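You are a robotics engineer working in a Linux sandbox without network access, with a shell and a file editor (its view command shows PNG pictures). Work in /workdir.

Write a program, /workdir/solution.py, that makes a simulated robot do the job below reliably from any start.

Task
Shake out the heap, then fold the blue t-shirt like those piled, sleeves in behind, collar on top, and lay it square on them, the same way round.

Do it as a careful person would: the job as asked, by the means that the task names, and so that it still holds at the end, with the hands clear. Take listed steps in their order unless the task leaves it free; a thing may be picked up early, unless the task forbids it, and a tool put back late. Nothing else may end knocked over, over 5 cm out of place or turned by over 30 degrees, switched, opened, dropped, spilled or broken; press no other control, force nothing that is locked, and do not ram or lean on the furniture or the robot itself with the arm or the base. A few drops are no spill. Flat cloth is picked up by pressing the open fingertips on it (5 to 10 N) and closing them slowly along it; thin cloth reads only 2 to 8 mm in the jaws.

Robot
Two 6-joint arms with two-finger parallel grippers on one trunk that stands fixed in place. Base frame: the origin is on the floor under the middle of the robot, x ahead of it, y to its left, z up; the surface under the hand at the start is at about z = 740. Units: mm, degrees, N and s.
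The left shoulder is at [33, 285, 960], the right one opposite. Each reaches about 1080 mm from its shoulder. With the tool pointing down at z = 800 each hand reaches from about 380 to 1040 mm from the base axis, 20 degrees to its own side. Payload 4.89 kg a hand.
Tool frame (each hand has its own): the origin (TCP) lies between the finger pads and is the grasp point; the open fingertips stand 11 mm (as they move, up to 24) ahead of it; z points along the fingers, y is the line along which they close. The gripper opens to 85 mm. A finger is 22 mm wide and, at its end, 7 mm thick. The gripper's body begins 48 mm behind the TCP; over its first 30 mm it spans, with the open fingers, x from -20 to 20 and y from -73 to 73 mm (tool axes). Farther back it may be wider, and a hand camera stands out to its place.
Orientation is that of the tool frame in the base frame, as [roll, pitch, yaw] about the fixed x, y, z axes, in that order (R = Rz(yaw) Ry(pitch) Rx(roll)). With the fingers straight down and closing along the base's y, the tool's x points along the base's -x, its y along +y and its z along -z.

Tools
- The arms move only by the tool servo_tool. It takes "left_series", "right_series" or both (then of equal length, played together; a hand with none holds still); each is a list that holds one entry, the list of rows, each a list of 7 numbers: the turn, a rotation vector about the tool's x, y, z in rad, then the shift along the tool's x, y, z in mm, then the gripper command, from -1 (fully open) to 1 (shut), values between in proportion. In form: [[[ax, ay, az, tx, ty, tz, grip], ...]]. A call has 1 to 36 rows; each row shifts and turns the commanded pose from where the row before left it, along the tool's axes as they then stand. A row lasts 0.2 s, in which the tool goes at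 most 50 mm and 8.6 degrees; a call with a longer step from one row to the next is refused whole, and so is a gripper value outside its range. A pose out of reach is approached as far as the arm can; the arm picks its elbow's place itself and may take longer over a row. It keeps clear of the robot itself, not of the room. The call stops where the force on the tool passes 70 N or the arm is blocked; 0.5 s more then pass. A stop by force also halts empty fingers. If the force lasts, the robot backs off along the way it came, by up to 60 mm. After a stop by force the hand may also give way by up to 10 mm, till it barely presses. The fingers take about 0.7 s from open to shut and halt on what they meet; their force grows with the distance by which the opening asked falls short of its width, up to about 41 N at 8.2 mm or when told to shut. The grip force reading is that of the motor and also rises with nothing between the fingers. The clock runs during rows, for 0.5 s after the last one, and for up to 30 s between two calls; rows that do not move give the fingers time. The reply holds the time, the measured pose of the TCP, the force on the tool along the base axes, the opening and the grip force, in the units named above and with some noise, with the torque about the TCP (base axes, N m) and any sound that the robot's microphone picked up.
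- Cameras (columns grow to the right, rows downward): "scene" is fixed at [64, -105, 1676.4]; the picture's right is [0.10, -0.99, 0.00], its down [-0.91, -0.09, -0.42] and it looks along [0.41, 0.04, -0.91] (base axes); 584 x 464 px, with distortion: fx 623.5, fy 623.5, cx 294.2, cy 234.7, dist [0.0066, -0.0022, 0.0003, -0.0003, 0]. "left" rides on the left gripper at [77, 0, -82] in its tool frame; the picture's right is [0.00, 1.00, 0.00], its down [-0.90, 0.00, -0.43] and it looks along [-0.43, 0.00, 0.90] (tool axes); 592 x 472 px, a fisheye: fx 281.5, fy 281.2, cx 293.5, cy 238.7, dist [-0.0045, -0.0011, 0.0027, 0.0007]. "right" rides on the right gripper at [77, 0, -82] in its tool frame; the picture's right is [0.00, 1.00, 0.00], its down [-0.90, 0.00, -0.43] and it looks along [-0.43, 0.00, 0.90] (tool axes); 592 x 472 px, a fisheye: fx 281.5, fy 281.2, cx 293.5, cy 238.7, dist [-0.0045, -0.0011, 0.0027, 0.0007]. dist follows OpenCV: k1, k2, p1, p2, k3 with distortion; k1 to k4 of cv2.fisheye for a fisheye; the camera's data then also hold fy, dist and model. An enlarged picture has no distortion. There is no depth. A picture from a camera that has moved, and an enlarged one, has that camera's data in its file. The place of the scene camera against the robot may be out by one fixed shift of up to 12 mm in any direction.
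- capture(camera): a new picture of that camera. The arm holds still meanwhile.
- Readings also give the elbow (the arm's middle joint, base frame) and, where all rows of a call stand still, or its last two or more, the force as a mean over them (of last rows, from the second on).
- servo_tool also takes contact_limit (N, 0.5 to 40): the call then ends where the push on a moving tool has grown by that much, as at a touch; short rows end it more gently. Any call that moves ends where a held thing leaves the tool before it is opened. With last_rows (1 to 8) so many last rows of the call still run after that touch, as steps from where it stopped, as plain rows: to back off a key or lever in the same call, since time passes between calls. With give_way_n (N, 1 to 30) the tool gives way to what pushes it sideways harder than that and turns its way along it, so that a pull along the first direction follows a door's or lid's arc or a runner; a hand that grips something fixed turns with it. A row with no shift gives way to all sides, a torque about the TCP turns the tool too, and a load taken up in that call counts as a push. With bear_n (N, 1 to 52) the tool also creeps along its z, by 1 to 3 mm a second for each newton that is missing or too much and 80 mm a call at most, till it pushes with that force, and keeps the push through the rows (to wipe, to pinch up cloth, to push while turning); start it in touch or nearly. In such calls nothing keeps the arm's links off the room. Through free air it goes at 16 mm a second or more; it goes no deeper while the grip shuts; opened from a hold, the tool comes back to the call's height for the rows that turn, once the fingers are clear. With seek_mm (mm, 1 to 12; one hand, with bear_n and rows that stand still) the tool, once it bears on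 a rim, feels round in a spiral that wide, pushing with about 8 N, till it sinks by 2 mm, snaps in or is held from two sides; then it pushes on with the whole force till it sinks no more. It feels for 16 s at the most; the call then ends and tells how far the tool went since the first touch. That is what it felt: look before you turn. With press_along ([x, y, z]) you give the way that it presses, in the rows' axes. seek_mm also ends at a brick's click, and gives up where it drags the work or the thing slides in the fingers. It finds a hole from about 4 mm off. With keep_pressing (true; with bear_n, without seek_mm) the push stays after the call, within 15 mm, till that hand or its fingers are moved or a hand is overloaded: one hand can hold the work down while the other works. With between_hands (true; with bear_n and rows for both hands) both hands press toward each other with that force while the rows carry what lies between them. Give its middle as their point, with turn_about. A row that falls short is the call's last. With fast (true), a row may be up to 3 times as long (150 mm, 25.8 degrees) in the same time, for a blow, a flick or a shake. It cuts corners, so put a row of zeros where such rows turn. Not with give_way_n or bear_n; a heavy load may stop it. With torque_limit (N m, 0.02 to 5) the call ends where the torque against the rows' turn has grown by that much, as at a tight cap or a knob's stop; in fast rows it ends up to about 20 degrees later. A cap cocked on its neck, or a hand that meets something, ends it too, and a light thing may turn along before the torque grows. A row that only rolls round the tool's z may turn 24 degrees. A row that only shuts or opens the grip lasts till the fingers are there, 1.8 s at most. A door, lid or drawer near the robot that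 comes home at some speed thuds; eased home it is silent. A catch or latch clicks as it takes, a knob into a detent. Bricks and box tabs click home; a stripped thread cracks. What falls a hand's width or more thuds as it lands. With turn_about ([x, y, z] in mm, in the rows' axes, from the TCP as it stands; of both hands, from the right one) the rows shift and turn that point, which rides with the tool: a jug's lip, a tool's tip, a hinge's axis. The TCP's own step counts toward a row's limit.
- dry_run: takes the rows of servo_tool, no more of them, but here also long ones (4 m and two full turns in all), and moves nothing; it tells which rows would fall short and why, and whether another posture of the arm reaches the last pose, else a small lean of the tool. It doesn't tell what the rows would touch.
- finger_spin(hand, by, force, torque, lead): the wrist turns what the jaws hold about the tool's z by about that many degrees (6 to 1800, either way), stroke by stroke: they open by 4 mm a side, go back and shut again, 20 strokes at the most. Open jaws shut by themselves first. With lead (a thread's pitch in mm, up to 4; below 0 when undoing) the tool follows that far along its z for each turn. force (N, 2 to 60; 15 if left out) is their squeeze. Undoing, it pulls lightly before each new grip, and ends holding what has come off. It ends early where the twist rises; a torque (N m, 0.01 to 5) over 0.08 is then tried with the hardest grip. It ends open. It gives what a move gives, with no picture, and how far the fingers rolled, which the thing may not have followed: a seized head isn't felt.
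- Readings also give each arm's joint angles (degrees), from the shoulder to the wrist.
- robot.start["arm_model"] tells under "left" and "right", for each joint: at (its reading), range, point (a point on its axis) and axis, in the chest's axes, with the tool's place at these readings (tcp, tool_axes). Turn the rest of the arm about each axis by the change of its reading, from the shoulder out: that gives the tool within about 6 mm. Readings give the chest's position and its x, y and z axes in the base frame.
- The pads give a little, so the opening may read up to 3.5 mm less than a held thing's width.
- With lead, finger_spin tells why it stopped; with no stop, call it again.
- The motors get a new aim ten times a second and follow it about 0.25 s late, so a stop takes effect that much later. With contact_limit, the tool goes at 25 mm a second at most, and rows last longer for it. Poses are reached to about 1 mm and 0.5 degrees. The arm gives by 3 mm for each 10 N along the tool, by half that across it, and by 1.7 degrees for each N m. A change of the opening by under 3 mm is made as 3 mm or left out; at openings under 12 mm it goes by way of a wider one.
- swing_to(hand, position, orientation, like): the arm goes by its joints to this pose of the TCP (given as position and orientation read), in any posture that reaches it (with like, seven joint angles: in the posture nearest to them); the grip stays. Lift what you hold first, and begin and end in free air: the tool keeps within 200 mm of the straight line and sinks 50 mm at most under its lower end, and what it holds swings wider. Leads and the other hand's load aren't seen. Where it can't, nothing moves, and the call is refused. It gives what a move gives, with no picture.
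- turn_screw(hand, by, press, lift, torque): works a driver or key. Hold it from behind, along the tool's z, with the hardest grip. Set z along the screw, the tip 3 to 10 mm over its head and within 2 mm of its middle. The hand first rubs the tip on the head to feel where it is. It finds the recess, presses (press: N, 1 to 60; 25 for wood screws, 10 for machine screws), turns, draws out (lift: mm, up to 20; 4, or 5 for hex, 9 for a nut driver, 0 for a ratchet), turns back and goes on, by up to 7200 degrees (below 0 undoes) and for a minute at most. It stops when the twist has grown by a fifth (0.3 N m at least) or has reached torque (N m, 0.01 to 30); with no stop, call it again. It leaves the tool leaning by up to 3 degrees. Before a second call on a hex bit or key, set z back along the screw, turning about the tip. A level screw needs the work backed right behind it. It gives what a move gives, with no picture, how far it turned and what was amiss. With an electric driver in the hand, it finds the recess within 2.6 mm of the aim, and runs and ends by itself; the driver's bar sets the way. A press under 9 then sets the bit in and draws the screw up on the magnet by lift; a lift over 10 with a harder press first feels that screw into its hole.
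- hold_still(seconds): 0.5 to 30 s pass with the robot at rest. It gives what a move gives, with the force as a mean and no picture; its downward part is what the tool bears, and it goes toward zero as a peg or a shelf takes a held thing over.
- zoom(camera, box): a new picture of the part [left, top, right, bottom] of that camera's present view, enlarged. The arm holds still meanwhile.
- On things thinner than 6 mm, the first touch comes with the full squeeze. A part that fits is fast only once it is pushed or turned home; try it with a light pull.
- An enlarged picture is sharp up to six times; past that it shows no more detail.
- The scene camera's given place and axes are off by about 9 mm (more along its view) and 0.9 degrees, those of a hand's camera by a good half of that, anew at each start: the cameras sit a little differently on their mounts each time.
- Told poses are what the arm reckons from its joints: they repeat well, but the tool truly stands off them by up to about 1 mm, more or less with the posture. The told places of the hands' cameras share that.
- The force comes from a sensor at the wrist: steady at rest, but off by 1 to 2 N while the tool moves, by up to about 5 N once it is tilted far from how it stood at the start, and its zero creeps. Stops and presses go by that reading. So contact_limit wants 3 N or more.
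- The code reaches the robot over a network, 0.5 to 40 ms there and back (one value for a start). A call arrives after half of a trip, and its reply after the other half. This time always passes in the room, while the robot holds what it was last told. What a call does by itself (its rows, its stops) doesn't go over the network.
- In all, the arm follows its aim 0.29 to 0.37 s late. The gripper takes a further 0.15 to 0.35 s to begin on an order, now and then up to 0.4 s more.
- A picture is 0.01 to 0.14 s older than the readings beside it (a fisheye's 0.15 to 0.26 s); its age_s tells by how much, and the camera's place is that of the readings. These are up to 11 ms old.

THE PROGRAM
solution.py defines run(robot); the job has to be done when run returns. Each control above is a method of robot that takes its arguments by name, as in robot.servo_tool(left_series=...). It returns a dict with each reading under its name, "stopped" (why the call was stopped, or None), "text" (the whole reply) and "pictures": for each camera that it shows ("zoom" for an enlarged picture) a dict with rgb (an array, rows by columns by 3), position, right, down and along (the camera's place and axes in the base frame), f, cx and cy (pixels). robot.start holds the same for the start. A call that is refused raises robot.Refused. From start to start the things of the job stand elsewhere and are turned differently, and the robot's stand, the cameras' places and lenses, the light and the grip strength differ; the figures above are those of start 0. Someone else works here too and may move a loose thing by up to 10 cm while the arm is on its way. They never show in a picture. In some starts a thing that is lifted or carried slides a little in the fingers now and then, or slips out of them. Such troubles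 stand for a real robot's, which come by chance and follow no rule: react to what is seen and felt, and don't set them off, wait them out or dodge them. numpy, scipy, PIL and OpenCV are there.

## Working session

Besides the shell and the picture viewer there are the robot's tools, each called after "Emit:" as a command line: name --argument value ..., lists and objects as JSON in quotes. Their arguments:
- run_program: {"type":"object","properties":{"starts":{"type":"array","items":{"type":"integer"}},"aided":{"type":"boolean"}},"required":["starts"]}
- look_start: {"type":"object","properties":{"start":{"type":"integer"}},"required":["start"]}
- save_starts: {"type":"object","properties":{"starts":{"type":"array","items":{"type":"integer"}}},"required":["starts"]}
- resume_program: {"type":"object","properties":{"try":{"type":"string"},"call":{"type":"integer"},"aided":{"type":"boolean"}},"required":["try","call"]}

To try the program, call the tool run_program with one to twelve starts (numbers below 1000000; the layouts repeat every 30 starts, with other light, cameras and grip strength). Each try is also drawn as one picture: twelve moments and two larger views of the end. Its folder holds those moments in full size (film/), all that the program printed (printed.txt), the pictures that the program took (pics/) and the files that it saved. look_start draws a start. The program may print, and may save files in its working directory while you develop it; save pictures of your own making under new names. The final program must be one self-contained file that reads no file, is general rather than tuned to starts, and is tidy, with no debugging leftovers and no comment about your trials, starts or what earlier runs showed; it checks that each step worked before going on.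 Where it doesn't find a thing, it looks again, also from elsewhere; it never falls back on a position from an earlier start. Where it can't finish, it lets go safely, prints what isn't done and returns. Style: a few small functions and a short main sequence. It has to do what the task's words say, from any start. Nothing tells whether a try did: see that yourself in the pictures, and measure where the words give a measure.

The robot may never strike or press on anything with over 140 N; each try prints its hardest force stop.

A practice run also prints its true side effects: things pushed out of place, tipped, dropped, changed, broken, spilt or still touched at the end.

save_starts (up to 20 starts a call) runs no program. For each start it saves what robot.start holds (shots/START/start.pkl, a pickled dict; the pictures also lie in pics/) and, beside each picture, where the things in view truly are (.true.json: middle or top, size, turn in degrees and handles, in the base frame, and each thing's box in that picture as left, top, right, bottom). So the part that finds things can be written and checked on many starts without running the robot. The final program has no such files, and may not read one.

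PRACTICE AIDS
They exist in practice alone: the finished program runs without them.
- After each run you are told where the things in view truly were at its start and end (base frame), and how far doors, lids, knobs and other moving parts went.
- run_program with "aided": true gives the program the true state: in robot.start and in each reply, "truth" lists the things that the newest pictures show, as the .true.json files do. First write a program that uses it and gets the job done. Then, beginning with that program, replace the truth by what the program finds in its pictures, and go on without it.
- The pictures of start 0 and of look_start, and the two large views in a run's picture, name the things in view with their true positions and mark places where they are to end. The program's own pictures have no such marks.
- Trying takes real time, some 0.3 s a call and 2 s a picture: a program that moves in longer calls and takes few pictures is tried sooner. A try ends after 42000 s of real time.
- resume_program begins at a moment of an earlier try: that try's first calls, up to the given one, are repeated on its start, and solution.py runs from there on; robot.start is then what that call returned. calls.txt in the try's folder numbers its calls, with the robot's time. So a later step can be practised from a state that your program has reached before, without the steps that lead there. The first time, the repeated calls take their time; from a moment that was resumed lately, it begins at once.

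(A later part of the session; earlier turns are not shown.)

```bash
cd /workdir; cat dev/p1_arms.py dev/p2_see.py
```

```text
"""Shake out the t-shirt, fold it like those on the pile and lay it on them."""
import cv2
import numpy as np
from scipy.spatial import cKDTree
from scipy.spatial.transform import Rotation

TABLE = 740.0
LEFT, RIGHT = HANDS = ("left", "right")
SIDE = {LEFT: 1, RIGHT: -1}
ARM_BASE = {LEFT: np.array([60.0, 420.0, 960.0]), RIGHT: np.array([60.0, -420.0, 960.0])}
TIP = 24.0          # shut fingertips ahead of the TCP
OPEN = 85.0
GIVE = 0.3          # mm that the arm yields to each newton
BITE = 50.0         # opening with which flat cloth is pinched


class Trouble(Exception):
    """A step did not work; the hands let go and the shirt is looked at anew."""


def unit(degrees):
    a = np.radians(degrees)
    return np.array([np.cos(a), np.sin(a)])


def bearing(v):
    return np.degrees(np.arctan2(v[1], v[0]))


def across(v):
    """v turned a quarter to the left."""
    return np.stack([-v[..., 1], v[..., 0]], -1)


# ---------------------------------------------------------------- the arms
# A pose is [x, y, z of the shut fingertips, yaw, lean towards x, lean towards y].

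def attitude(p):
    lean = Rotation.from_rotvec([p[5], -p[4], 0], degrees=True)
    return lean * Rotation.from_euler("ZY", [p[3], 180], degrees=True)


def heading(hand, xy):
    """Bearing of the plane in which the arm reaches for xy."""
    d = np.asarray(xy)[:2] - ARM_BASE[hand][:2]
    return bearing(d) + SIDE[hand] * np.degrees(np.arcsin(min(1, 134 / np.hypot(*d))))


def extension(hand, tip, leans):
    """Distance from shoulder to wrist for each lean of the fingers."""
    along = Rotation.from_rotvec(np.c_[leans[:, 1], -leans[:, 0], 0 * leans[:, 0]], degrees=True).apply([0, 0, -1])
    w = tip - (242 + TIP) * along - ARM_BASE[hand]
    r = np.maximum(np.hypot(w[:, 0], w[:, 1]), 135)
    plane = np.arctan2(w[:, 1], w[:, 0]) + SIDE[hand] * np.arcsin(134 / r)
    pitch = np.arctan2(along[:, 0] * np.cos(plane) + along[:, 1] * np.sin(plane), -along[:, 2])
    return np.hypot(np.sqrt(r * r - 134 ** 2) - 100 * np.cos(pitch), w[:, 2] - 100 * np.sin(pitch))


def pose(hand, xy, z, yaw, level=False, lean=(0, 0)):
    """Fingers down, leaning no more than reach asks; `level` keeps both tips equally high."""
    tip = np.array([xy[0], xy[1], z], float)
    plane = heading(hand, tip)
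    yaw = np.clip(yaw, plane - 168, plane + 168)
    more = np.arange(-34.0, 35) if level else np.arange(-30.0, 100)
    leans = lean + more[:, None] * unit(yaw if level else plane)
    reach = extension(hand, tip, leans)
    strain = np.maximum(reach - 785, 0) + np.maximum(270 - reach, 0)
    return np.r_[tip, yaw, leans[np.argmin(strain + 0.3 * np.abs(more))]]


def level_yaw(hand, xy, yaw):
    """The yaw nearest to this one at which the hand reaches xy with both fingertips on the table."""
    for share in np.linspace(0, 1, 7):
        nearer = yaw + share * ((heading(hand, xy) - yaw + 90) % 180 - 90)
        p = pose(hand, xy, TABLE + 30, nearer, level=True)
        if extension(hand, p[:3], p[None, 4:])[0] < 788:
            break
    return nearer


def radius(hand, xy):
    return np.linalg.norm(xy - ARM_BASE[hand][:2], axis=-1)


def farthest(hand, y, radius):
    """The greatest x at this y within `radius` of the arm's base."""
    base = ARM_BASE[hand]
    return base[0] + np.sqrt(max(radius ** 2 - (y - base[1]) ** 2, 0))


class Arms:
    def __init__(self, robot):
        self.robot, self.reading = robot, robot.start
        self.opening = {h: OPEN if self.width(h) > 12 else 0.0 for h in HANDS}
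        self.pose = {h: self.measured(h) for h in HANDS}
        self.left_edge = np.inf

    def poses(self, places, level=False):
        """A pose for each hand's (xy, z, yaw). Wrists lean away from each other and from the table's end."""
        gap = np.subtract(places[LEFT][0], places[RIGHT][0]) if len(places) == 2 else np.array([0, 999])
        apart = unit(bearing(gap)) * np.clip((260 - np.linalg.norm(gap)) / 12, 0, 12)
        result = {}
        for h, (xy, z, yaw) in places.items():
            lean = -SIDE[h] * apart + [0, np.clip((xy[1] - self.left_edge + 90) / 4.5, 0, 16)]
            result[h] = pose(h, xy, z, yaw, level, unit(yaw) * (lean @ unit(yaw)) if level else lean)
        return result

    def width(self, hand):
        return self.reading[hand + "_grip_width"]

    def holds(self, hand):
        return self.opening[hand] == 0 and self.width(hand) > 0.4

    def force(self, hand):
        return np.array(self.reading[hand + "_force"], float)

    def tool(self, hand):
        turn = Rotation.from_euler("xyz", self.reading[hand + "_orientation"], degrees=True)
        return np.array(self.reading[hand + "_position"], float), turn

    def measured(self, hand):
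        tcp, turn = self.tool(hand)
        along = turn.apply([0, 0, 1])
        lean = unit(bearing(along)) * np.degrees(np.arccos(np.clip(-along[2], -1, 1)))
        upright = Rotation.from_rotvec([-lean[1], lean[0], 0], degrees=True) * turn
        plane = heading(hand, tcp)
        yaw = plane + (bearing(upright.apply([-1, 0, 0])) - plane + 180) % 360 - 180
        return np.r_[tcp + TIP * along, yaw, lean]

    def rows(self, hand, track):
        at, turn = self.tool(hand)
        last, rows = self.pose[hand], []
        for p, opening in track:
            step = np.zeros(6)
            if not np.array_equal(p, last):
                aim = attitude(p)
                tcp = p[:3] - aim.apply([0, 0, TIP])
                step = np.r_[(turn.inv() * aim).as_rotvec(), turn.inv().apply(tcp - at)]
                at, turn, last = tcp, aim, p
            rows.append([*step.tolist(), float(1 - 2 * opening / OPEN)])
        return rows

    def go(self, *legs, **options):
        """Each leg is a dict: a pose for left and right, `grip` ({hand: opening}), `step` (mm a row)."""
        now, opening = dict(self.pose), dict(self.opening)
        hands = [h for h in HANDS if any(h in leg or h in leg.get("grip", ()) for leg in legs)]
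        tracks = {h: [] for h in hands}
        for leg in legs:
            opening.update(leg.get("grip", {}))
            gap = {h: leg.get(h, now[h]) - now[h] for h in hands}
            n = max(max(np.linalg.norm(g[:3]) / leg.get("step", 90), np.linalg.norm(g[3:]) / 18)
                    for g in gap.values())
            n = max(1, int(np.ceil(n - 0.1)))
            for h in hands:
                tracks[h] += [(now[h] + gap[h] * (k / n), opening[h]) for k in range(1, n + 1)]
                now[h] = tracks[h][-1][0]
        for first in range(0, len(tracks[hands[0]]), 36):
            self.play({h: t[first:first + 36] for h, t in tracks.items()}, options or {"fast": True})

    def play(self, tracks, options):
        series = {h + "_series": [self.rows(h, t)] for h, t in tracks.items()}
        try:
            self.reading = self.robot.servo_tool(**series, **options)
        except self.robot.Refused as why:
            self.pose = {h: self.measured(h) for h in HANDS}
            raise Trouble(f"a move was refused: {why}")
        stopped = self.reading["stopped"]
        for h, track in tracks.items():
            self.pose[h], self.opening[h] = track[-1]
            if stopped or np.linalg.norm((self.measured(h) - self.pose[h])[:3]) > 4:
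                self.pose[h] = self.measured(h)
            if stopped:
                self.opening[h] = min(self.width(h), OPEN) if self.width(h) > 12 else 0.0
        if stopped:
            raise Trouble(stopped)

    def picture(self, camera):
        return self.robot.capture(camera=camera)["pictures"][camera]


# ---------------------------------------------------------------- seeing

CELL = 2.0
GRID = np.stack(np.meshgrid(np.arange(100, 1300, CELL), np.arange(-860, 940, CELL), indexing="ij"), -1)

# Half of the flat shirt's outline: mm to the side of its middle, mm down from the collar.
COLLAR, SHOULDER, ARMPIT, HEM = (80, 0), (207, 66), (234, 275), (230, 677)
BODY = [[(-80, 0), (-40, 20), (40, 20), COLLAR, SHOULDER], [(234, 295), (232, 480)]]
SLEEVES = [[SHOULDER, (368, 177), (283, 280), ARMPIT]], [[SHOULDER, (339, 219), (281, 305), (234, 288)]]
CORNER = [[(231, 540), HEM, (90, 677)]]
FOLDED = [(0, 8), (70, 0), (85, 14), (137, 22), (137, 352), (0, 352)]


def project(pic, points):
    """Pixel of each point in a hand's fisheye picture, and whether it lies in view."""
    d = points - np.asarray(pic["position"])
    x, y, z = d @ np.asarray(pic["right"]), d @ np.asarray(pic["down"]), d @ np.asarray(pic["along"])
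    r = np.hypot(x, y) + 1e-9
    angle = np.arctan2(r, z)
    scale = angle * np.polyval([*pic["dist"][::-1], 1], angle ** 2) / r
    u, v = pic["cx"] + pic["f"] * x * scale, pic["cy"] + pic["fy"] * y * scale
    rows, columns = pic["rgb"].shape[:2]
    return u, v, (angle < 1.0) & (u > 1) & (v > 1) & (u < columns - 2) & (v < rows - 2)


def blueness(pic):
    """log(blue / red), balanced on the wood; nan on the dark fingers."""
    rgb = cv2.GaussianBlur(np.asarray(pic["rgb"], np.float32), (0, 0), 0.7) + 3
    blue, bright = np.log(rgb[..., 2] / rgb[..., 0]), rgb.max(2)
    wood = (blue < -0.2) & (bright > 90)
    if wood.sum() > 3000:
        blue -= np.median(blue[wood]) + 0.41
    dark = (bright < 0.3 * np.percentile(bright, 90)) & (blue < 0.55)
    blue[cv2.dilate(cv2.morphologyEx(dark.astype("u1"), cv2.MORPH_OPEN, disc(4)), disc(4)) > 0] = np.nan
    return blue


def disc(mm):
    return cv2.getStructuringElement(cv2.MORPH_ELLIPSE, (2 * int(mm / CELL) + 1,) * 2)


def plan(pics, z):
    """Blueness of the plane at height z on GRID, from the picture that sees each place best."""
    points = np.dstack([GRID[::4, ::4], np.full(GRID[::4, ::4].shape[:2], z)])
    fine = [(np.indices(GRID.shape[:2])[k] / 4).astype("f4") for k in (1, 0)]
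    total, weights = 0, 0
    for pic in pics:
        u, v, seen = project(pic, points)
        worth = seen * (np.linalg.norm(points - np.asarray(pic["position"]), axis=2) / 500) ** -16
        u, v, worth = (cv2.remap(a.astype("f4"), *fine, cv2.INTER_LINEAR) for a in (u, v, worth))
        blue = cv2.remap(blueness(pic), u, v, cv2.INTER_LINEAR, borderValue=np.nan)
        worth[np.isnan(blue)] = 0
        total, weights = total + np.nan_to_num(blue) * worth, weights + worth
    return np.where(weights > 0, total / np.maximum(weights, 1e-30), np.nan)


def largest(mask):
    count, labels, stats, _ = cv2.connectedComponentsWithStats(mask.astype("u1"))
    return labels == 1 + np.argmax(stats[1:, cv2.CC_STAT_AREA]) if count > 1 else labels > 0


def filled(mask):
    outlines, _ = cv2.findContours(mask.astype("u1"), cv2.RETR_EXTERNAL, cv2.CHAIN_APPROX_NONE)
    return cv2.drawContours(np.zeros(mask.shape, "u1"), outlines, -1, 1, -1) > 0


def blue_parts(blue):
    core = cv2.morphologyEx((blue > 0.45).astype("u1"), cv2.MORPH_OPEN, disc(4))
    return (cv2.dilate(core, disc(4)) > 0) & (blue > 0.12)


def rim(mask, blue):
    """Points and outward normals of the mask's outline where it borders on wood."""
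    outlines, _ = cv2.findContours(mask.astype("u1"), cv2.RETR_EXTERNAL, cv2.CHAIN_APPROX_NONE)
    j, i = np.vstack([o[::2, 0] for o in outlines]).T
    slope = np.stack([g[i, j] for g in np.gradient(cv2.GaussianBlur(mask.astype("f4"), (0, 0), 2.5))], -1)
    normals = -slope / (np.linalg.norm(slope, axis=1, keepdims=True) + 1e-9)
    points = GRID[i, j] + normals * CELL / 2
    real = at(blue, points + 7 * normals) < -0.1
    return points[real], normals[real]


def at(chart, points):
    cells = np.clip(np.round((points - GRID[0, 0]) / CELL).astype(int), 0, np.array(chart.shape) - 1)
    return chart[cells[..., 0], cells[..., 1]]


def turned(points, degrees):
    c, s = unit(degrees)
    return np.asarray(points, float) @ np.array([[c, s], [-s, c]])


def pattern(lines, side=1):
    """Points and outward normals along lines of corners, in a frame whose x points to the collar."""
    lines = [np.array([(-down, side * out) for out, down in line], float) for line in lines]
    points, normals = [], []
    for a, b in (pair for line in lines for pair in zip(line, line[1:])):
        length = np.linalg.norm(b - a)
        n = int(np.ceil(length / 12))
        points += [a + (b - a) * (k + 0.5) / n for k in range(n)]
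        normals += [-side * across((b - a) / length)] * n
    return np.array(points), np.array(normals)


class Match:
    """A pattern drawn onto an outline: its origin, the bearing of its x and the share of it that fits."""

    def __init__(self, edge, shape, centre, angle):
        points, normals = edge
        tree, middle = cKDTree(np.c_[points, 14 * normals]), shape[0].mean(0)
        for limit in (25, 20, 16, 13, 11, 11, 11):
            own, facing = turned(shape[0] - middle, angle), turned(shape[1], angle)
            distance, k = tree.query(np.c_[centre + own, 14 * facing])
            fits = distance < limit
            lever = np.c_[facing, np.sum(across(own) * facing, 1) / 100][fits]
            off = np.sum((points[k] - centre - own) * facing, 1)[fits]
            shift = np.linalg.solve(lever.T @ lever + 0.3 * np.eye(3), lever.T @ off)
            centre, angle = centre + shift[:2], angle + np.degrees(shift[2] / 100)
        self.origin, self.angle = centre - turned(middle, angle), angle
        self.share, self.misfit = fits.mean(), np.minimum(distance, 11).mean()

    def place(self, out, down):
        return self.origin + turned(np.stack([-np.asarray(down), out], -1), self.angle)


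def matches(edge, shape, angles, about=None, count=8):
    """The likeliest places of a pattern on an outline, found by votes."""
    points, normals = edge[0][::2], edge[1][::2]
    peaks = []
    for angle in angles if len(points) > 20 else ():
        i, j = np.nonzero(normals @ turned(shape[1], angle).T > 0.93)
        votes = points[i] - turned(shape[0] - shape[0].mean(0), angle)[j]
        if about is not None:
            votes = votes[np.linalg.norm(votes - about, axis=1) < 110]
        box = np.histogram2d(*votes.T, bins=(120, 180), range=((100, 1300), (-860, 940)))[0]
        box = cv2.GaussianBlur(box, (3, 3), 0.8)
        k = np.unravel_index(np.argmax(box), box.shape)
        peaks.append((-box[k], angle, GRID[0, 0] + 10 * np.array(k) + 5))
    return [Match(edge, shape, centre, angle) for _, angle, centre in sorted(peaks)[:count]]


class Pile:
    """The folded shirts: middle, bearing of the collar, size and height of the top."""

    def __init__(self, pics, top=TABLE + 45):
        blue = plan(pics, top - 6)
        mask = blue_parts(blue)
        if not mask.any():
            raise Trouble("the pile is not in view")
        edge, shape = rim(mask, blue), [np.vstack(a) for a in zip(pattern([FOLDED]), pattern([FOLDED], -1))]
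        found = matches(edge, shape, range(0, 360, 4))
        found += [Match(edge, shape, m.origin + turned(shape[0].mean(0), m.angle), m.angle + 180) for m in found]
        best = min(found, key=lambda m: m.misfit, default=None)
        if best is None or best.share < 0.5:
            raise Trouble("the pile is not in view")
        self.angle, self.top, self.share = (best.angle + 180) % 360 - 180, top, best.share
        points, normals = turned(edge[0] - best.origin, -best.angle), turned(edge[1], -best.angle)

        def side(axis, sign, expected):
            own = points[(sign * normals[:, axis] > 0.8) & (np.abs(points[:, axis] - expected) < 15)
                         & (np.abs(points - [-FOLDED[-1][1] / 2, 0]) < 200).all(1), axis]
            return sign * np.percentile(sign * own, 85 if expected == 0 else 50) if len(own) > 10 else expected

        half, length = FOLDED[-2]
        collar, fold, left, right = side(0, 1, 0), side(0, -1, -length), side(1, 1, half), side(1, -1, -half)
        self.length, self.width = collar - fold, left - right
        self.centre = best.place((left + right) / 2, -(collar + fold) / 2)
        self.left = self.centre[1] + np.abs(unit(self.angle)[::-1]) @ [self.length, self.width] / 2

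    def covers(self, points, margin):
        own = np.abs(turned(points - self.centre, -self.angle))
        return (own[..., 0] < self.length / 2 + margin) & (own[..., 1] < self.width / 2 + margin)
```

```bash
cd /workdir; cat dev/p3_shirt.py
```

```text
class Bench:
    """The table's edges and the pile."""

    def __init__(self, pics):
        blue = plan(pics, TABLE)
        wood = cv2.morphologyEx((blue < -0.2).astype("u1"), cv2.MORPH_OPEN, disc(10)) > 0
        wood &= largest(cv2.dilate((wood | blue_parts(blue)).astype("u1"), disc(6)))
        xs, ys = GRID[wood.sum(1) * CELL > 200, 0, 0], GRID[0, wood.sum(0) * CELL > 200, 1]
        if not len(xs) or not len(ys):
            raise Trouble("the table is not in view")
        self.near, self.far, self.left = xs[0], xs[-1], ys[-1]
        self.pile = Pile([p for p in pics if p["position"][1] < 0])

    def workable(self, points):
        """Whether the fingers can come down on the table at these points."""
        x, y = points[..., 0], points[..., 1]
        return ((x > max(self.near + 22, 345)) & (x < self.far - 50) & (y < self.left - 25)
                & ~self.pile.covers(points, 42))


class Shirt:
    """The loose shirt as seen from above."""

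    def __init__(self, pics, bench, z=TABLE + 5):
        self.bench, self.blue = bench, plan(pics, z)
        beyond = (GRID[..., 0] > bench.far + 40) | (GRID[..., 1] > bench.left + 40)
        self.blue[bench.pile.covers(GRID, 22) | beyond | (GRID[..., 0] < bench.near - 60)] = np.nan
        parts = blue_parts(self.blue)
        self.mask = filled(largest(cv2.morphologyEx(parts.astype("u1"), cv2.MORPH_CLOSE, disc(6))))
        self.points = GRID[self.mask]
        if len(self.points) * CELL ** 2 < 6000:
            raise Trouble("the shirt is not in view")
        self.edge = rim(self.mask, self.blue)
        self.depth = cv2.distanceTransform(self.mask.astype("u1"), cv2.DIST_L2, 5) * CELL
        shade = cv2.medianBlur((np.nan_to_num(self.blue, nan=1).clip(0, 1) * 255).astype("u1"), 31) / 255
        self.lettering = GRID[(self.depth > 8) & (self.blue < shade - 0.3)]

    def tip(self, hand, score):
        """The point in reach, a little inside the outline, at which `score` is highest."""
        inside = GRID[self.depth >= 16]
        inside = inside[self.bench.workable(inside) & (radius(hand, inside) < 1000)]
        if not len(inside):
            raise Trouble("the shirt lies out of reach")
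        return inside[np.argmax(score(inside))]

    def axis(self):
        """The direction, to the left, of the outline's longest chord, and its length."""
        hull = cv2.convexHull(self.points.astype("f4"))[:, 0]
        chords = (hull[:, None] - hull).reshape(-1, 2)
        chord = chords[np.argmax(np.linalg.norm(chords, axis=1))]
        return unit((bearing(chord) + 20) % 180 - 20), np.linalg.norm(chord)

    def last_cloth(self, start, way, inset):
        """Going from `start` along `way`: the point that lies `inset` before the cloth ends."""
        line = start + np.arange(0, 160.0)[:, None] * way
        return line[np.argmin(np.r_[at(self.mask, line[:-1]), False])] - inset * way

    def flanks(self):
        """The sides of the shirt that lie flat from collar to armpit, the clearest first."""
        found = []
        for side in (1, -1):
            shapes = [pattern(BODY + sleeve, side) for sleeve in SLEEVES]
            fits = [Flank(self, m, side) for s in shapes for m in matches(self.edge, s, range(0, 360, 6), count=5)]
            found += sorted(fits, key=lambda f: -f.score)[:1]
        return sorted(found, key=lambda f: -f.score)


class Flank:
    """One side of the shirt: shoulder, sleeve and side seam, and the hem's corner if it lies square."""

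    def __init__(self, shirt, match, side):
        self.shirt, self.side, share, body = shirt, side, match.share, pattern(BODY, side)
        self.match = match = Match(shirt.edge, body, match.origin + turned(body[0].mean(0), match.angle), match.angle)
        self.up, self.out = unit(match.angle), side * unit(match.angle + 90)
        out, down = np.meshgrid(np.arange(0, 200, 20), np.arange(90, 500, 20))
        self.score = (share + match.share) / 2 - 2 * np.mean(at(shirt.blue, match.place(side * out, down)) < -0.1)
        shape = pattern(CORNER, side)
        expected = match.origin + turned(shape[0].mean(0), match.angle)
        corners = matches(shirt.edge, shape, match.angle + np.arange(-18, 19, 6), expected, 3)
        self.corner = min(corners, key=lambda m: m.misfit, default=None)
        own = turned(shirt.lettering - match.origin, -match.angle)
        self.lettering = np.sum((np.abs(own[:, 0] + 185) < 45) & (np.abs(own[:, 1]) < 110)) * CELL ** 2

    def square(self):
        if self.corner is None or self.corner.share < 0.75:
            return False
        seam = self.corner.place(self.side * HEM[0], HEM[1]) - self.match.place(self.side * ARMPIT[0], ARMPIT[1])
        return abs(np.linalg.norm(seam) - HEM[1] + ARMPIT[1]) < 40 and abs(seam @ self.out) < 45

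    def shoulder(self, out):
        return self.shirt.last_cloth(self.match.place(self.side * out, 100), self.up, 20)

    def hem(self, out):
        return self.shirt.last_cloth(self.corner.place(self.side * out, HEM[1] - 60), -unit(self.corner.angle), 20)

    def hem_corner(self, hand):
        """The corner between side seam and hem, if there is one near its due place."""
        expected = self.match.place(self.side * HEM[0], HEM[1])
        corner = self.shirt.tip(hand, lambda p: p @ (0.5 * self.out - self.up)
                                - 1e4 * (np.linalg.norm(p - expected, axis=1) > 170))
        return corner if np.linalg.norm(corner - expected) <= 170 else None

    def hands(self):
        """The hands for the shoulder and for the hem."""
        return (LEFT, RIGHT) if self.up @ unit(75) > 0 else (RIGHT, LEFT)


class Strip:
    """The shirt with both sides folded in, measured along its length from the collar."""

    def __init__(self, shirt, up):
        centre = shirt.points.mean(0)
        self.lettering = len(shirt.lettering) * CELL ** 2
        points = turned(shirt.points - centre, -bearing(up))
        collar, hem = np.percentile(points[:, 0], [99.9, 0.6]) + [1, -4]
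        stations = np.linspace(collar - 50, hem + 25, 40)
        slices = [points[np.abs(points[:, 0] - s) < 4, 1] for s in stations]
        sides = [np.array([f(s) if len(s) else 0 for s in slices]) for f in (np.max, np.min)]
        lines = [robust_line(stations, s) for s in sides]
        self.bulge = max(np.max(sign * (s - np.polyval(line, stations))) for sign, s, line in zip((1, -1), sides, lines))
        self.hollow = max(np.max(sign * (np.polyval(line, stations) - s)) for sign, s, line in zip((1, -1), sides, lines))
        middle, self.widths = (lines[0] + lines[1]) / 2, lines[0] - lines[1] + [0, CELL]
        self.up = turned(unit(np.degrees(np.arctan(middle[0]))), bearing(up))
        self.collar = centre + turned([collar, np.polyval(middle, collar)], bearing(up))
        self.length, self.start = collar - hem, collar
        own = turned(shirt.lettering - self.collar, -bearing(self.up))
        self.off_centre = np.mean(np.percentile(own[:, 1], [3, 97])) if self.lettering else np.inf

    def width(self, down):
        return np.polyval(self.widths, self.start - down)

    def place(self, out, down):
        return self.collar - down * self.up + out * across(self.up)


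def robust_line(x, y):
    weights = np.ones(len(x))
    for _ in range(8):
        line = np.polyfit(x, y, 1, w=weights)
        weights = 1 / np.hypot(y - np.polyval(line, x), 3)
    return line
```

```bash
cd /workdir; cat dev/p4_do.py
```

```text
# ---------------------------------------------------------------- handling

def look_poses(bench):
    """Both cameras look down on the free part of the table, each from its own end."""
    middle = (max(bench.near, 330) + bench.far) / 2 - 40
    y = bench.pile.left + 170
    return {LEFT: pose(LEFT, (min(middle, 780), bench.left - 210), TABLE + 340, -90),
            RIGHT: pose(RIGHT, (min(middle, farthest(RIGHT, y, 790)), y), TABLE + 340, 90),
            "grip": dict.fromkeys(HANDS, OPEN)}


def pile_pose(pile):
    return pose(RIGHT, pile.centre - [10, 0], TABLE + 380, 0)


def survey(arms):
    arms.go({h: pose(h, (540, 260 * SIDE[h]), TABLE + 460, 0) for h in HANDS} | {"grip": dict.fromkeys(HANDS, OPEN)})
    bench = Bench([arms.picture(h) for h in HANDS])
    arms.left_edge = bench.left
    arms.go(look_poses(bench))
    return bench


def let_go(arms, hands, slide, *after):
    """Open a little, slide off the cloth and rise."""
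    ends = {h: arms.pose[h] + [*slide, 6, 0, 0, 0] for h in hands}
    arms.go({"grip": dict.fromkeys(hands, 30.0)}, dict(ends, step=30),
            arms.poses({h: (p[:2], p[2] + 75, p[3]) for h, p in ends.items()}), *after)


def touch_height(p, opening):
    """How far above a surface this pose stands when its lowest fingertip touches."""
    x, y = np.abs(attitude(p).as_matrix()[2, :2])
    return 11 * x + opening / 2 * y - tips_back(opening)


def tips_back(opening):
    """How far the fingertips have drawn back at this opening."""
    return max(opening - 12, 0) ** 2 / 410


def press(arms, aims, force):
    """Feel for the surface under each aim; gives the poses that push on it with this force."""
    rest = {h: arms.force(h)[2] for h in aims}
    aims = {h: p - [0, 0, GIVE * 6, 0, 0, 0] for h, p in aims.items()}
    for _ in range(10):
        arms.go(aims, {}, {})
        push = {h: arms.force(h)[2] - rest[h] for h in aims}
        note("press", *[f"{h} {aims[h][2]:.1f} {push[h]:.1f}" for h in aims])  #DBG
        aims = {h: p - [0, 0, GIVE * (force - push[h]), 0, 0, 0] for h, p in aims.items()}
        if all(2.5 < f < 2 * force for f in push.values()):
            break
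    return aims


def pinch(arms, spots, z=TABLE + 2, meanwhile=()):
    """Press the open fingertips on the cloth at each hand's (xy, yaw) and close them along it."""
    spots = {h: (xy, level_yaw(h, xy, yaw)) for h, (xy, yaw) in spots.items()}

    def over(height):
        return arms.poses({h: (xy, z + height, yaw) for h, (xy, yaw) in spots.items()}, level=height < 60)

    def closing(row, opening):
        """The tool rises as the fingertips advance, and creeps sideways so that the rows keep their pace."""
        rise = tips_back(bite) - tips_back(opening)
        return {h: p + [*unit(p[3] + 90) * 1.7 * row, rise, 0, 0, 0] for h, p in pressed.items()} | {
            "grip": dict.fromkeys(spots, opening)}

    for bite, height, force in ((BITE, 100, 8), (BITE + 14, 30, 10), (BITE + 24, 30, 10)):
        arms.go(dict(over(height), grip=dict.fromkeys(spots, bite), **dict(meanwhile)), dict(over(14), step=70), {})
        pressed = press(arms, {h: p + [0, 0, touch_height(p, bite), 0, 0, 0] for h, p in over(0).items()}, force)
        arms.go(*[closing(k, w) for k, w in enumerate([*np.linspace(bite, 13, 8), 0.0])], {})
        spots = {h: spot for h, spot in spots.items() if not arms.holds(h)}
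        if not spots:
            return
    raise Trouble("the pinch took no cloth")


def pinch_pair(arms, points, z=TABLE + 2):
    """Pinch with both hands so that both ridges run along the line between them."""
    line = (bearing(points[LEFT] - points[RIGHT]) + 90) % 360 - 90
    at_edge = points[LEFT][1] > arms.left_edge - 100 and abs(line - 90) > 25
    pinch(arms, {LEFT: (points[LEFT], -90 if at_edge else line - 180), RIGHT: (points[RIGHT], line)}, z)
    return Hold(arms, {LEFT: -180, RIGHT: 0})


class Hold:
    """Both hands on the cloth: the line between them is carried about as one."""

    def __init__(self, arms, yaw):
        self.arms, self.yaw = arms, yaw
        left, right = arms.pose[LEFT], arms.pose[RIGHT]
        self.centre, self.z = (left + right)[:2] / 2, (left + right)[2] / 2
        self.span, self.angle = np.linalg.norm((left - right)[:2]), (bearing(left - right) + 90) % 360 - 90

    def to(self, centre=None, z=None, step=90, **changes):
        """A leg to a new place."""
        vars(self).update(changes)
        self.centre = self.centre if centre is None else np.asarray(centre, float)
        self.z = self.z if z is None else z
        half = unit(self.angle) * self.span / 2
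        places = {h: (self.centre + SIDE[h] * half, self.z, self.angle + self.yaw[h]) for h in HANDS}
        return dict(self.arms.poses(places), step=step)

    def go(self, *legs):
        self.arms.go(*legs)
        if not all(self.arms.holds(h) for h in HANDS):
            raise Trouble("the cloth slipped from the fingers")

    def lift(self, centre, z, angle=90):
        start, turn = np.r_[self.centre, self.z + 50], angle - self.angle
        legs = [self.to(z=self.z + 50)]
        for share in (0.33, 0.67, 1):
            place = start + (np.r_[centre, z] - start) * [share, share, min(1, 1.25 * share)]
            legs.append(self.to(place[:2], place[2], angle=angle - turn * (1 - share)))
        return legs

    def pull(self):
        return (self.arms.force(RIGHT) - self.arms.force(LEFT))[:2] @ unit(self.angle) / 2

    def stretch(self, most):
        """Draw the hands apart until the cloth between them is taut."""
        slack = self.pull()
        while self.span < most and self.pull() - slack < TAUT:
            step = 35 if self.pull() - slack < 0.6 else 15
            self.go(self.to(self.centre - unit(self.angle) * step / 2, span=self.span + step))
            note("stretch", self.span, self.pull(), slack)  #DBG

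    def shake(self):
        z = self.z
        return [self.to(z=z + rise, step=130) for rise in (110, 0, 110, 0)]


def berth(bench, span, beyond):
    """The y of a hold's middle and its span, so that it fits between the pile and the table's end.

    `beyond` is how far the cloth reaches past each hand."""
    first, last = bench.pile.left + max(beyond[RIGHT] + 15, 52), bench.left - max(beyond[LEFT] + 8, 30)
    span = min(span, last - first)
    return first + min((last - first - span) / 2, 25) + span / 2, span


def trail(arms, bench):
    """Shake what the left hand holds and draw it out across the table, so that its lowest tip lies free."""
    start = np.array([max(bench.near + 170, 450), bench.pile.left + 170, TABLE + 800])
    end = np.array([min(bench.far - 110, 930), bench.left - 120, TABLE + 18])
    way, held = bearing(end - start), arms.pose[LEFT]
    yaw = way - 180 * (abs(held[3] - way) > 90)

    def through(a, b, shares, yaws):
        return [{LEFT: pose(LEFT, p[:2], p[2], np.interp(s, (0, 1), yaws))} for s in shares for p in [a + (b - a) * s]]

    rise = through(held[:3] + [0, 0, 60], start, (0, 0.35, 0.7, 1), (held[3], yaw))
    shake = [{LEFT: rise[-1][LEFT] - [0, 0, drop, 0, 0, 0], "step": 130} for drop in (260, 0, 260, 0, 0, 0)]
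    arms.go(*rise, *shake)
    note("hang", arms.width(LEFT))  #DBG
    if not arms.holds(LEFT):
        raise Trouble("the cloth slipped from the fingers")
    arms.go(*through(start, end, (0.3, 0.6, 0.9, 1), (yaw, yaw)))
    let_go(arms, [LEFT], 15 * unit(way), look_poses(bench))


def shake_heap(arms, bench, shirt):
    """Take the top of the heap in the left hand and shake it out."""
    xy, aside = shirt.points.mean(0), {RIGHT: pile_pose(bench.pile) - [0, 60, 0, 0, 0, 0]}
    yaw = heading(LEFT, xy)
    for height in (84, 50):
        arms.go({LEFT: pose(LEFT, xy, TABLE + height + 100, yaw), "grip": {LEFT: 58.0}} | aside,
                {LEFT: pose(LEFT, xy, TABLE + height, yaw), "step": 50}, {"grip": {LEFT: 0.0}})
        if arms.holds(LEFT):
            break
    else:
        pinch(arms, {LEFT: (xy, yaw)}, TABLE + 10)
    trail(arms, bench)


def shake_by_tip(arms, bench, shirt, way):
    """Take the tip that lies farthest along `way` in the left hand and shake the shirt out by it."""
    xy = shirt.tip(LEFT, lambda p: p @ way)
    yaw = -90 if xy[1] > bench.left - 100 else (bearing(xy - shirt.points.mean(0)) + 120) % 180 - 120
    note("tip", xy, yaw)  #DBG
    pinch(arms, {LEFT: (xy, yaw)}, meanwhile={RIGHT: pile_pose(bench.pile) - [0, 60, 0, 0, 0, 0]})
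    trail(arms, bench)


def spread(arms, bench, hold, way, beyond):
    """Lift what both hands hold, stretch and shake it, and lay it flat moving along x (way is 1 or -1)."""
    drop = 530
    y, hold.span = berth(bench, hold.span - 30, beyond)
    reach = min(bench.far - 65, farthest(RIGHT, bench.pile.left + 85, 990))
    ends = (max(reach - drop - 50, 360), reach) if way > 0 else (reach, max(bench.near + 20, reach - drop - 30, 360))
    hold.go(*hold.lift((ends[0], y), TABLE + drop))
    hold.stretch(780)
    taut, at = hold.span, hold.centre
    y, span = berth(bench, taut, beyond)
    legs = [hold.to(at + [0, 45], span=taut - 90), *hold.shake(), hold.to(at, span=taut), *hold.shake()[:2],
            hold.to((ends[0], y), span=span), hold.to()]
    for share, height in ((0.12, 0.92), (0.55, 0.5), (0.92, 0.13)):
        legs.append(hold.to((np.interp(share, (0, 1), ends), y), TABLE + height * drop, step=65))
    hold.go(*legs, hold.to((ends[1], y), TABLE + 16, step=45))
    let_go(arms, HANDS, (20 * way, 0), look_poses(bench))


def spread_by_ends(arms, bench, shirt, way=1):
    axis = shirt.axis()[0]
    ends = {h: shirt.tip(h, lambda p: SIDE[h] * p @ axis) for h in HANDS}
    note("ends", ends)  #DBG
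    spread(arms, bench, pinch_pair(arms, ends), way, dict.fromkeys(HANDS, 20))


def lay_direction(flank, hold):
    """The way along x in which a shirt held by this side is laid without turning it over."""
    return 1 if flank.out @ unit(hold.angle - 90) > 0 else -1


def flank_points(flank):
    """Where to take a side by shoulder and hem corner, or None if either is out of reach."""
    upper, lower = flank.hands()
    points = {upper: flank.shoulder(140), lower: flank.hem_corner(lower)}
    if all(p is not None and flank.shirt.bench.workable(p) and radius(h, p) < 1005 for h, p in points.items()):
        return points


def spread_by_flank(arms, bench, flank):
    """Spread the shirt by one side, so that the other comes to lie flat and face up."""
    upper, lower = flank.hands()
    note("flank points", flank_points(flank))  #DBG
    hold = pinch_pair(arms, flank_points(flank))
    way = lay_direction(flank, hold) * (1 if flank.lettering > 500 else -1)
    spread(arms, bench, hold, way, {upper: 55, lower: 12})


def fold_sides(arms, bench, flank, width):
    """Lift the shirt along one fold line and lay it down over its other side, both sleeves behind."""
    upper, lower = flank.hands()
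    points = {upper: flank.shoulder(width / 2), lower: flank.hem(width / 2 - 2)}
    note("fold", points)  #DBG
    hold = pinch_pair(arms, points)
    way, taut = lay_direction(flank, hold), hold.span + 48
    y, span = berth(bench, taut, {upper: 45, lower: 5})
    near = max(bench.near + 40, 400)
    crease = near if way > 0 else near + width + 30
    hang, flap = width + 2, SLEEVES[0][0][1][0] - width / 2
    hold.go(*hold.lift((crease + way * flap, y), TABLE + hang + flap + 15), hold.to(span=max(span, taut - 15)),
            *hold.shake(), hold.to(), hold.to(), hold.to((crease, y), TABLE + hang, step=45), hold.to(),
            hold.to((crease + way * (hang - 30), y), TABLE + 40, step=45),
            hold.to((crease + way * (hang - 4), y), TABLE + 16, step=30))
    let_go(arms, HANDS, (25 * way, 0), look_poses(bench))
    return unit(90 * SIDE[upper])


def lay_on_pile(arms, bench, strip):
    """Lift the strip by its middle, so that it folds in half, and lay it on the pile, collar on top."""
    arms.go({RIGHT: pile_pose(bench.pile)})
    pile = bench.pile = Pile([arms.picture(RIGHT)])
    length, mirrored = pile.length + 19, strip.up[1] > 0
    down = length + strip.length - max(strip.length, 672)
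    outs = np.arange(strip.width(down) / 2 - PIN, 55, -5)
    out = next((o for o in outs if radius(RIGHT, strip.place(-o, down)) < 950), outs[-1])
    points = {LEFT: strip.place(outs[0], down), RIGHT: strip.place(-out, down)}
    note("pile", pile.centre, pile.angle, pile.length, pile.width, "pins", points)  #DBG
    pinch(arms, {h: (p, bearing(strip.up) + 90 - 180 * mirrored) for h, p in points.items()}, TABLE + 3)
    hold, hang, up = Hold(arms, dict.fromkeys(HANDS, -180 * mirrored)), length - BITE / 2, unit(pile.angle)
    end = pile.centre - up * (pile.length / 2 - BITE / 2) + across(up) * (outs[0] - out) / 2
    start, z = end + up * hang, pile.top + hang + 25
    hold.go(hold.to(z=hold.z + 40, step=40, span=hold.span + 8), hold.to(z=z - 40, step=70),
            *hold.lift(start, z, pile.angle + 90)[1:], hold.to(), hold.to(), hold.to())
    snap(arms, "over pile", HANDS)  #DBG
    hold.go(hold.to(end + up * (hang - 30), z - 25, step=30), hold.to(end + up * 25, pile.top + 60, step=45),
            hold.to(end, pile.top + 22, step=30))
    let_go(arms, HANDS, -up * 25, look_poses(bench) | {RIGHT: pile_pose(pile)})


def put_down(arms, bench):
    """After trouble: lay down whatever is still held, over the free part of the table, and go back to look."""
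    held = [h for h in HANDS if arms.holds(h) and arms.pose[h][2] > TABLE + 40]
    free = [h for h in HANDS if h not in held]
    if free:
        arms.go({"grip": dict.fromkeys(free, 40.0)},
                arms.poses({h: (p[:2], max(p[2], TABLE + 150), p[3]) for h in free for p in [arms.pose[h]]}))
    if held == [LEFT]:
        arms.go({RIGHT: pile_pose(bench.pile) - [0, 60, 0, 0, 0, 0]})
        return trail(arms, bench)
    if held:
        y = bench.pile.left + 130
        apart = np.linalg.norm((arms.pose[LEFT] - arms.pose[RIGHT])[:2]) if LEFT in held else np.inf
        ys = {RIGHT: y, LEFT: min(y + apart, bench.left - 100)}
        x = max(bench.near + 150, 450)
        arms.go(arms.poses({h: ((x, ys[h]), TABLE + 480, -90 * SIDE[h]) for h in HANDS}),
                arms.poses({h: ((min(x + 330, 880), ys[h]), TABLE + 20, -90 * SIDE[h]) for h in held}))
        return let_go(arms, held, (15, 0), look_poses(bench))
    arms.go(look_poses(bench))


TAUT = 1.5
PIN = 18
```

```bash
cd /workdir; cat dev/e7.py dev/debug.py dev/mock.py dev/m5.py; sed -n 1,60p dev/m3.py
```

```text
def advance(arms, bench, done):
    shirt = Shirt([arms.picture(h) for h in HANDS], bench)
    axis, extent = shirt.axis()
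    note("=== look", done, "extent", extent, bearing(axis), "area", len(shirt.points) * 4)
    last = done[-1] if done else None
    if last == "sides":
        strip = Strip(shirt, arms.collar); tell_strip(strip)
        if 640 < strip.length < 720 and strip.bulge < 30 and abs(strip.width(360) - 266) < 35:
            lay_on_pile(arms, bench, strip)
            snap(arms, "end", HANDS)
            return "pile"
        edge = {h: shirt.tip(h, lambda p: p @ [-1, SIDE[h]]) for h in HANDS}
        upper = LEFT if arms.collar[1] > 0 else RIGHT
        spread(arms, bench, pinch_pair(arms, edge), -1, {h: 45 if h == upper else 5 for h in HANDS})
        return "flank"
    if extent < 340:
        shake_heap(arms, bench, shirt)
        return "heap"
    flanks = tell(shirt)
    for f in flanks:
        if f.score > 0.78 and f.square() and f.lettering > 1500 and abs(f.up[1]) > 0.8:
            arms.collar = fold_sides(arms, bench, f, bench.pile.width - 14)
            return "sides"
    for f in flanks:
        if f.score > 0.66 and done[-3:] != ["flank"] * 3 and flank_points(f):
            spread_by_flank(arms, bench, f)
            return "flank"
    if last == "tip" and (extent > 520 or done[-2:] == ["tip"] * 2):
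        spread_by_ends(arms, bench, shirt)
        return "ends"
    shake_by_tip(arms, bench, shirt, -axis if last in ("heap", "tip", "trouble") else across(axis) if done.count("ends") % 2 else axis)
    return "tip"


def run(robot):
    arms = Arms(Logged(robot)); t0 = time.time()
    bench = survey(arms); note(bench.near, bench.far, bench.left, bench.pile.centre, bench.pile.angle, bench.pile.left)
    done = []
    while "pile" not in done and len(done) < 14:
        if time.time() - t0 > LIMIT + (1500 if done[-1:] == ["sides"] else 0):
            snap(arms, "timeout", HANDS); break
        try:
            done.append(advance(arms, bench, done))
        except Trouble as why:
            note("TROUBLE", why); done.append("trouble")
            snap(arms, "trouble", ("scene",))
            put_down(arms, bench)
    note("finished", done, time.time() - t0); print(done)
LIMIT = 7200


import pickle, time
np.set_printoptions(precision=1, suppress=True, linewidth=200)
def note(*a):
    with open('log.txt', 'a') as f: print(*[round(float(x), 2) if isinstance(x, (float, np.floating)) else x for x in a], file=f)
def snap(arms, tag, cams=('scene', 'right')):
    note('snap', tag)
    for c in cams: arms.picture(c)
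class Logged:
    def __init__(s, robot):
        s.r, s.start, s.Refused, s.n, s.t = robot, robot.start, robot.Refused, 0, robot.start.get('time', 0); s.t0 = time.time()
    def servo_tool(s, **k):
        t = time.time(); r = s.r.servo_tool(**k); s.n += 1
        n = len(next(v for a, v in k.items() if 'series' in a)[0])
        note(f"#{s.n} rows {n}{' bear' if 'bear_n' in k else ''} t={r['time']:.1f} (+{r['time']-s.t:.1f}) real {time.time()-t:.0f}",
             *[f"|{h[0]} {np.round(r[h+'_position']).astype(int)} F{np.array(r[h+'_force'])} w{r[h+'_grip_width']:.1f}" for h in HANDS if h+'_series' in k], r['stopped'] or '')
        if True: open('texts.txt', 'a').write(f"#{s.n}\n{r['text']}\n")
        s.t = r['time']; return r
    def keep(s, r, c):
        s.n += 1; tr = [t for t in r.get('truth') or [] if 'works' in t['name']]
        if type(s.r).__name__ != 'Mock':
            pickle.dump(dict(pic=r['pictures'][c], truth=tr[0] if tr else None, time=r.get('time')), open(f'c{s.n:03d}_{c}.pkl', 'wb'))
        note(f'#{s.n} cap {c}', *([np.array(tr[0]['own_corners']).astype(int).tolist(), tr[0]['neck'], tr[0]['lies_open']] if tr and c == 'right' else []))
        return r
    def capture(s, camera): return s.keep(s.r.capture(camera=camera), camera)
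    def zoom(s, **k): return s.keep(s.r.zoom(**k), 'zoom')
    def __getattr__(s, k): return getattr(s.r, k)
def tell(shirt):
    fl = shirt.flanks()
    for f in fl: note('flank', f.side, 'score', f.score, 'share', f.match.share, f.match.origin, f.match.angle, 'corner', f.corner and f.corner.share, f.square(), 'letters', f.lettering)
    return fl
def tell_strip(s):
    note('strip', s.collar, bearing(s.up), 'len', s.length, 'w', s.width(30), s.width(360), s.width(680), 'bulge', s.bulge, s.hollow, 'letters', s.lettering, 'off', s.off_centre)
import pickle,sys,json,numpy as np
sys.path.insert(0,'/workdir/dev')
from kin import *
def segdist(a,b,c,d):
    t=np.linspace(0,1,12)[:,None]
    return np.linalg.norm((a+(b-a)*t)[:,None]-(c+(d-c)*t)[None],axis=2).min()
class Mock:
    mock=True
    class Refused(Exception): pass
    def __init__(s,start,truthfn=None):
        s.start=pickle.load(open(f'/workdir/shots/{start}/start.pkl','rb'))
        s.start['truth']=sum([json.load(open(f'/workdir/shots/{start}/pics/000_{c}.true.json'))['things'] for c in('scene','left','right')],[])
        s.arm={h:Arm(s.start['arm_model'][h]) for h in('left','right')}
        s.q={h:s.arm[h].at.copy() for h in s.arm}; s.t=0; s.g={h:-1 for h in s.arm}; s.truthfn=truthfn; s.issues=[]; s.n=0
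    def reply(s):
        r=dict(time=round(s.t,1),stopped=None,text='',pictures={})
        for h in s.arm:
            x,R,_,_=s.arm[h].fk(s.q[h])
            r[h+'_position']=list(x); r[h+'_orientation']=list(Rot.from_matrix(R).as_euler('xyz',degrees=True))
            r[h+'_force']=[0,0,0]; r[h+'_grip_width']=max(4,(1-s.g[h])*42.5); r[h+'_grasp_force']=0
            r[h+'_joint angles']=list(np.degrees(np.insert(s.q[h],2,0)))
        return r
    def caps(s,h):
        x,R,P,A=s.arm[h].fk(s.q[h]); z=R[:,2]; w=55 if s.g[h]<0.5 else 45
        return [(P[2],P[3],42),(P[3],P[4],45),(P[4]+(P[4]-P[5])*.4,P[5],45),(P[5]-z*50,x-z*140,45),(x-z*100+R[:,1]*(w-30),x-z*100-R[:,1]*(w-30),35),(x-z*60+R[:,1]*(w-10),x-z*60-R[:,1]*(w-10),18),(x+R@[77,0,-92],x+R@[77,0,-100],22),(x,x-z*50,8)]
    def servo_tool(s,left_series=None,right_series=None,fast=False,**kw):
        s.n+=1
        ser={h:v[0] for h,v in(('left',left_series),('right',right_series)) if v}
        T={h:s.arm[h].fk(s.q[h])[:2] for h in ser}; k=3 if fast else 1; bad={}
        N=len(next(iter(ser.values()))); assert N<=36
        for i in range(N):
            for h in ser:
                r=np.array(ser[h][i]); p,R=T[h]
                if np.linalg.norm(r[3:6])>50*k or np.degrees(np.linalg.norm(r[:3]))>8.6*k: bad[h+' step']=(i,r.round(2).tolist())
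                T[h]=p+R@r[3:6],R@Rot.from_rotvec(r[:3]).as_matrix()
                q,e,P=s.arm[h].ik(*T[h],s.q[h])
                if np.degrees(np.abs(q-s.q[h]).max())>34: bad[h+' speed']=(i,np.degrees(q-s.q[h]).round().tolist())
                s.q[h]=q; s.g[h]=r[6]
                if e>2: bad[h+' reach']=(i,round(e),T[h][0].round().tolist(),np.degrees(q).round().tolist())
                low=[min(a[2],b[2])-w for a,b,w in s.caps(h)[:-1]]
                if min(low)<745: bad[h+' low']=(i,np.round(low).tolist())
            L,Rr=s.caps('left'),s.caps('right')
            d=min((segdist(a,b,c,e)-w-v,j,k2) for j,(a,b,w) in enumerate(L) for k2,(c,e,v) in enumerate(Rr))
            if d[0]<15 and d[0]<bad.get('near',(0,(99,)))[1][0]: bad['near']=(i,d)
            if getattr(s,'bench',None):
                w=max(max(a[1],c[1])+r for a,c,r in L[:7])+15-s.bench.left
                f=max(max(a[0],c[0])+r for a,c,r in L+Rr)-s.bench.far
                if w>125 and w>bad.get('shelf',(0,0))[1]: bad['shelf']=(i,round(w))
                if f>25 and f>bad.get('wall',(0,0))[1]: bad['wall']=(i,round(f))
            for h in ser:
                if abs(np.degrees(s.q[h][2]))>152: bad[h+' elbow']=(i,round(np.degrees(s.q[h][2])))
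            s.t+=.2
        s.t+=.5
        if bad: s.issues.append((s.n,bad)); import traceback; print('   !!!',[f.name for f in traceback.extract_stack()[1:-4] if f.name not in('go','play')],bad)
        return s.reply()
    def capture(s,camera):
        s.n+=1
        r=s.reply(); r['pictures']={camera:s.start['pictures'][camera]}
        if s.truthfn: r['truth']=s.truthfn(s,r)
        return r
    def zoom(s,camera,box):
        r=s.capture(camera); r['pictures']['zoom']=r['pictures'][camera]; return r
# kinematic check of the last two steps on every layout
import sys,os,glob; sys.path[:0]=['/workdir','/workdir/dev']; os.chdir('/tmp')
import solution as S, numpy as np, types
from mock import Mock
from m3 import bench
S.press=lambda arms,aims,f:(arms.go(aims),aims)[1]
S.snap=lambda *a:0
def strip(collar,up,L):
    return types.SimpleNamespace(length=L,up=up,width=lambda d:284,place=lambda o,d:collar-d*up+o*S.across(up))
for s in map(int,sys.argv[1:]):
    b=bench(s); m=Mock(s); m.bench=b; a=S.Arms(S.Logged(m)); print('==',s,b.near,b.far,b.left,round(b.pile.left))
    S.survey(a); a.go(S.look_poses(b)); pl=b.pile.left
    S.fold_in_half(a,b,strip(np.array([max(b.near+70,430)+160,pl+50]),S.unit(-90),680),362)
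    fold=np.array([max(b.near+60,400),max(min(pl+200,60),pl+175)])
    S.lay_on_pile(a,b.pile,strip(fold+362*S.unit(8),S.unit(8),362))
# kinematic check of the handling steps on every layout, with made-up cloth
import sys,os,glob; sys.path[:0]=['/workdir','/workdir/dev']; os.chdir('/tmp')
import solution as S, numpy as np, types
from mock import Mock
from show import pics
def bench(s):
    D=[d['pic'] for d in pics(glob.glob(f'/workdir/runs/00[789]_start{s}')[0]) if d['name'][:3]!='000'][:2]
    return S.Bench(D)
def caps_left(m,b):
    w=max(max(a[1],c[1])+r for a,c,r in m.caps('left')[:5])+15
    f=max(max(a[0],c[0])+r for h in S.HANDS for a,c,r in m.caps(h))
    return w-b.left,f-b.far
if __name__=='__main__':
  for s in map(int,sys.argv[1:]):
    b=bench(s); m=Mock(s); m.bench=b; a=S.Arms(S.Logged(m)); print('==',s,b.near,b.far,b.left,round(b.pile.left))
    S.survey(a); a.go(S.look_poses(b)); pl=b.pile.left
    xr=min(b.far-65,S.farthest('right',pl,1000))
    for way in(1,-1):
        S.pinch(a,{'left':((xr,b.left-90),S.easy_yaw('left',(xr,b.left-90),-90)),'right':((max(xr-470,b.near+25),b.left-470),37)})
        S.spread(a,b,way,660); 
        x=(xr-290 if way>0 else max(b.near+20,xr-560,360)+290)
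        F=types.SimpleNamespace(out=np.array([-way,0]),shoulder=lambda o:np.array([x,pl+50]),hem=lambda o:np.array([x-way*65,min(pl+670,b.left-90)]))
        S.fold_sides(a,b,F,284)
    near=max(min(S.farthest('right',pl+380,865),S.farthest('left',pl+380,860)-284,b.far-374),b.near+30)
    st=types.SimpleNamespace(length=690,up=np.array([0,-1.]),width=lambda d:270,place=lambda o,d:np.array([near+140+o,pl+25+d]))
    S.lay_on_pile(a,b,st)
```

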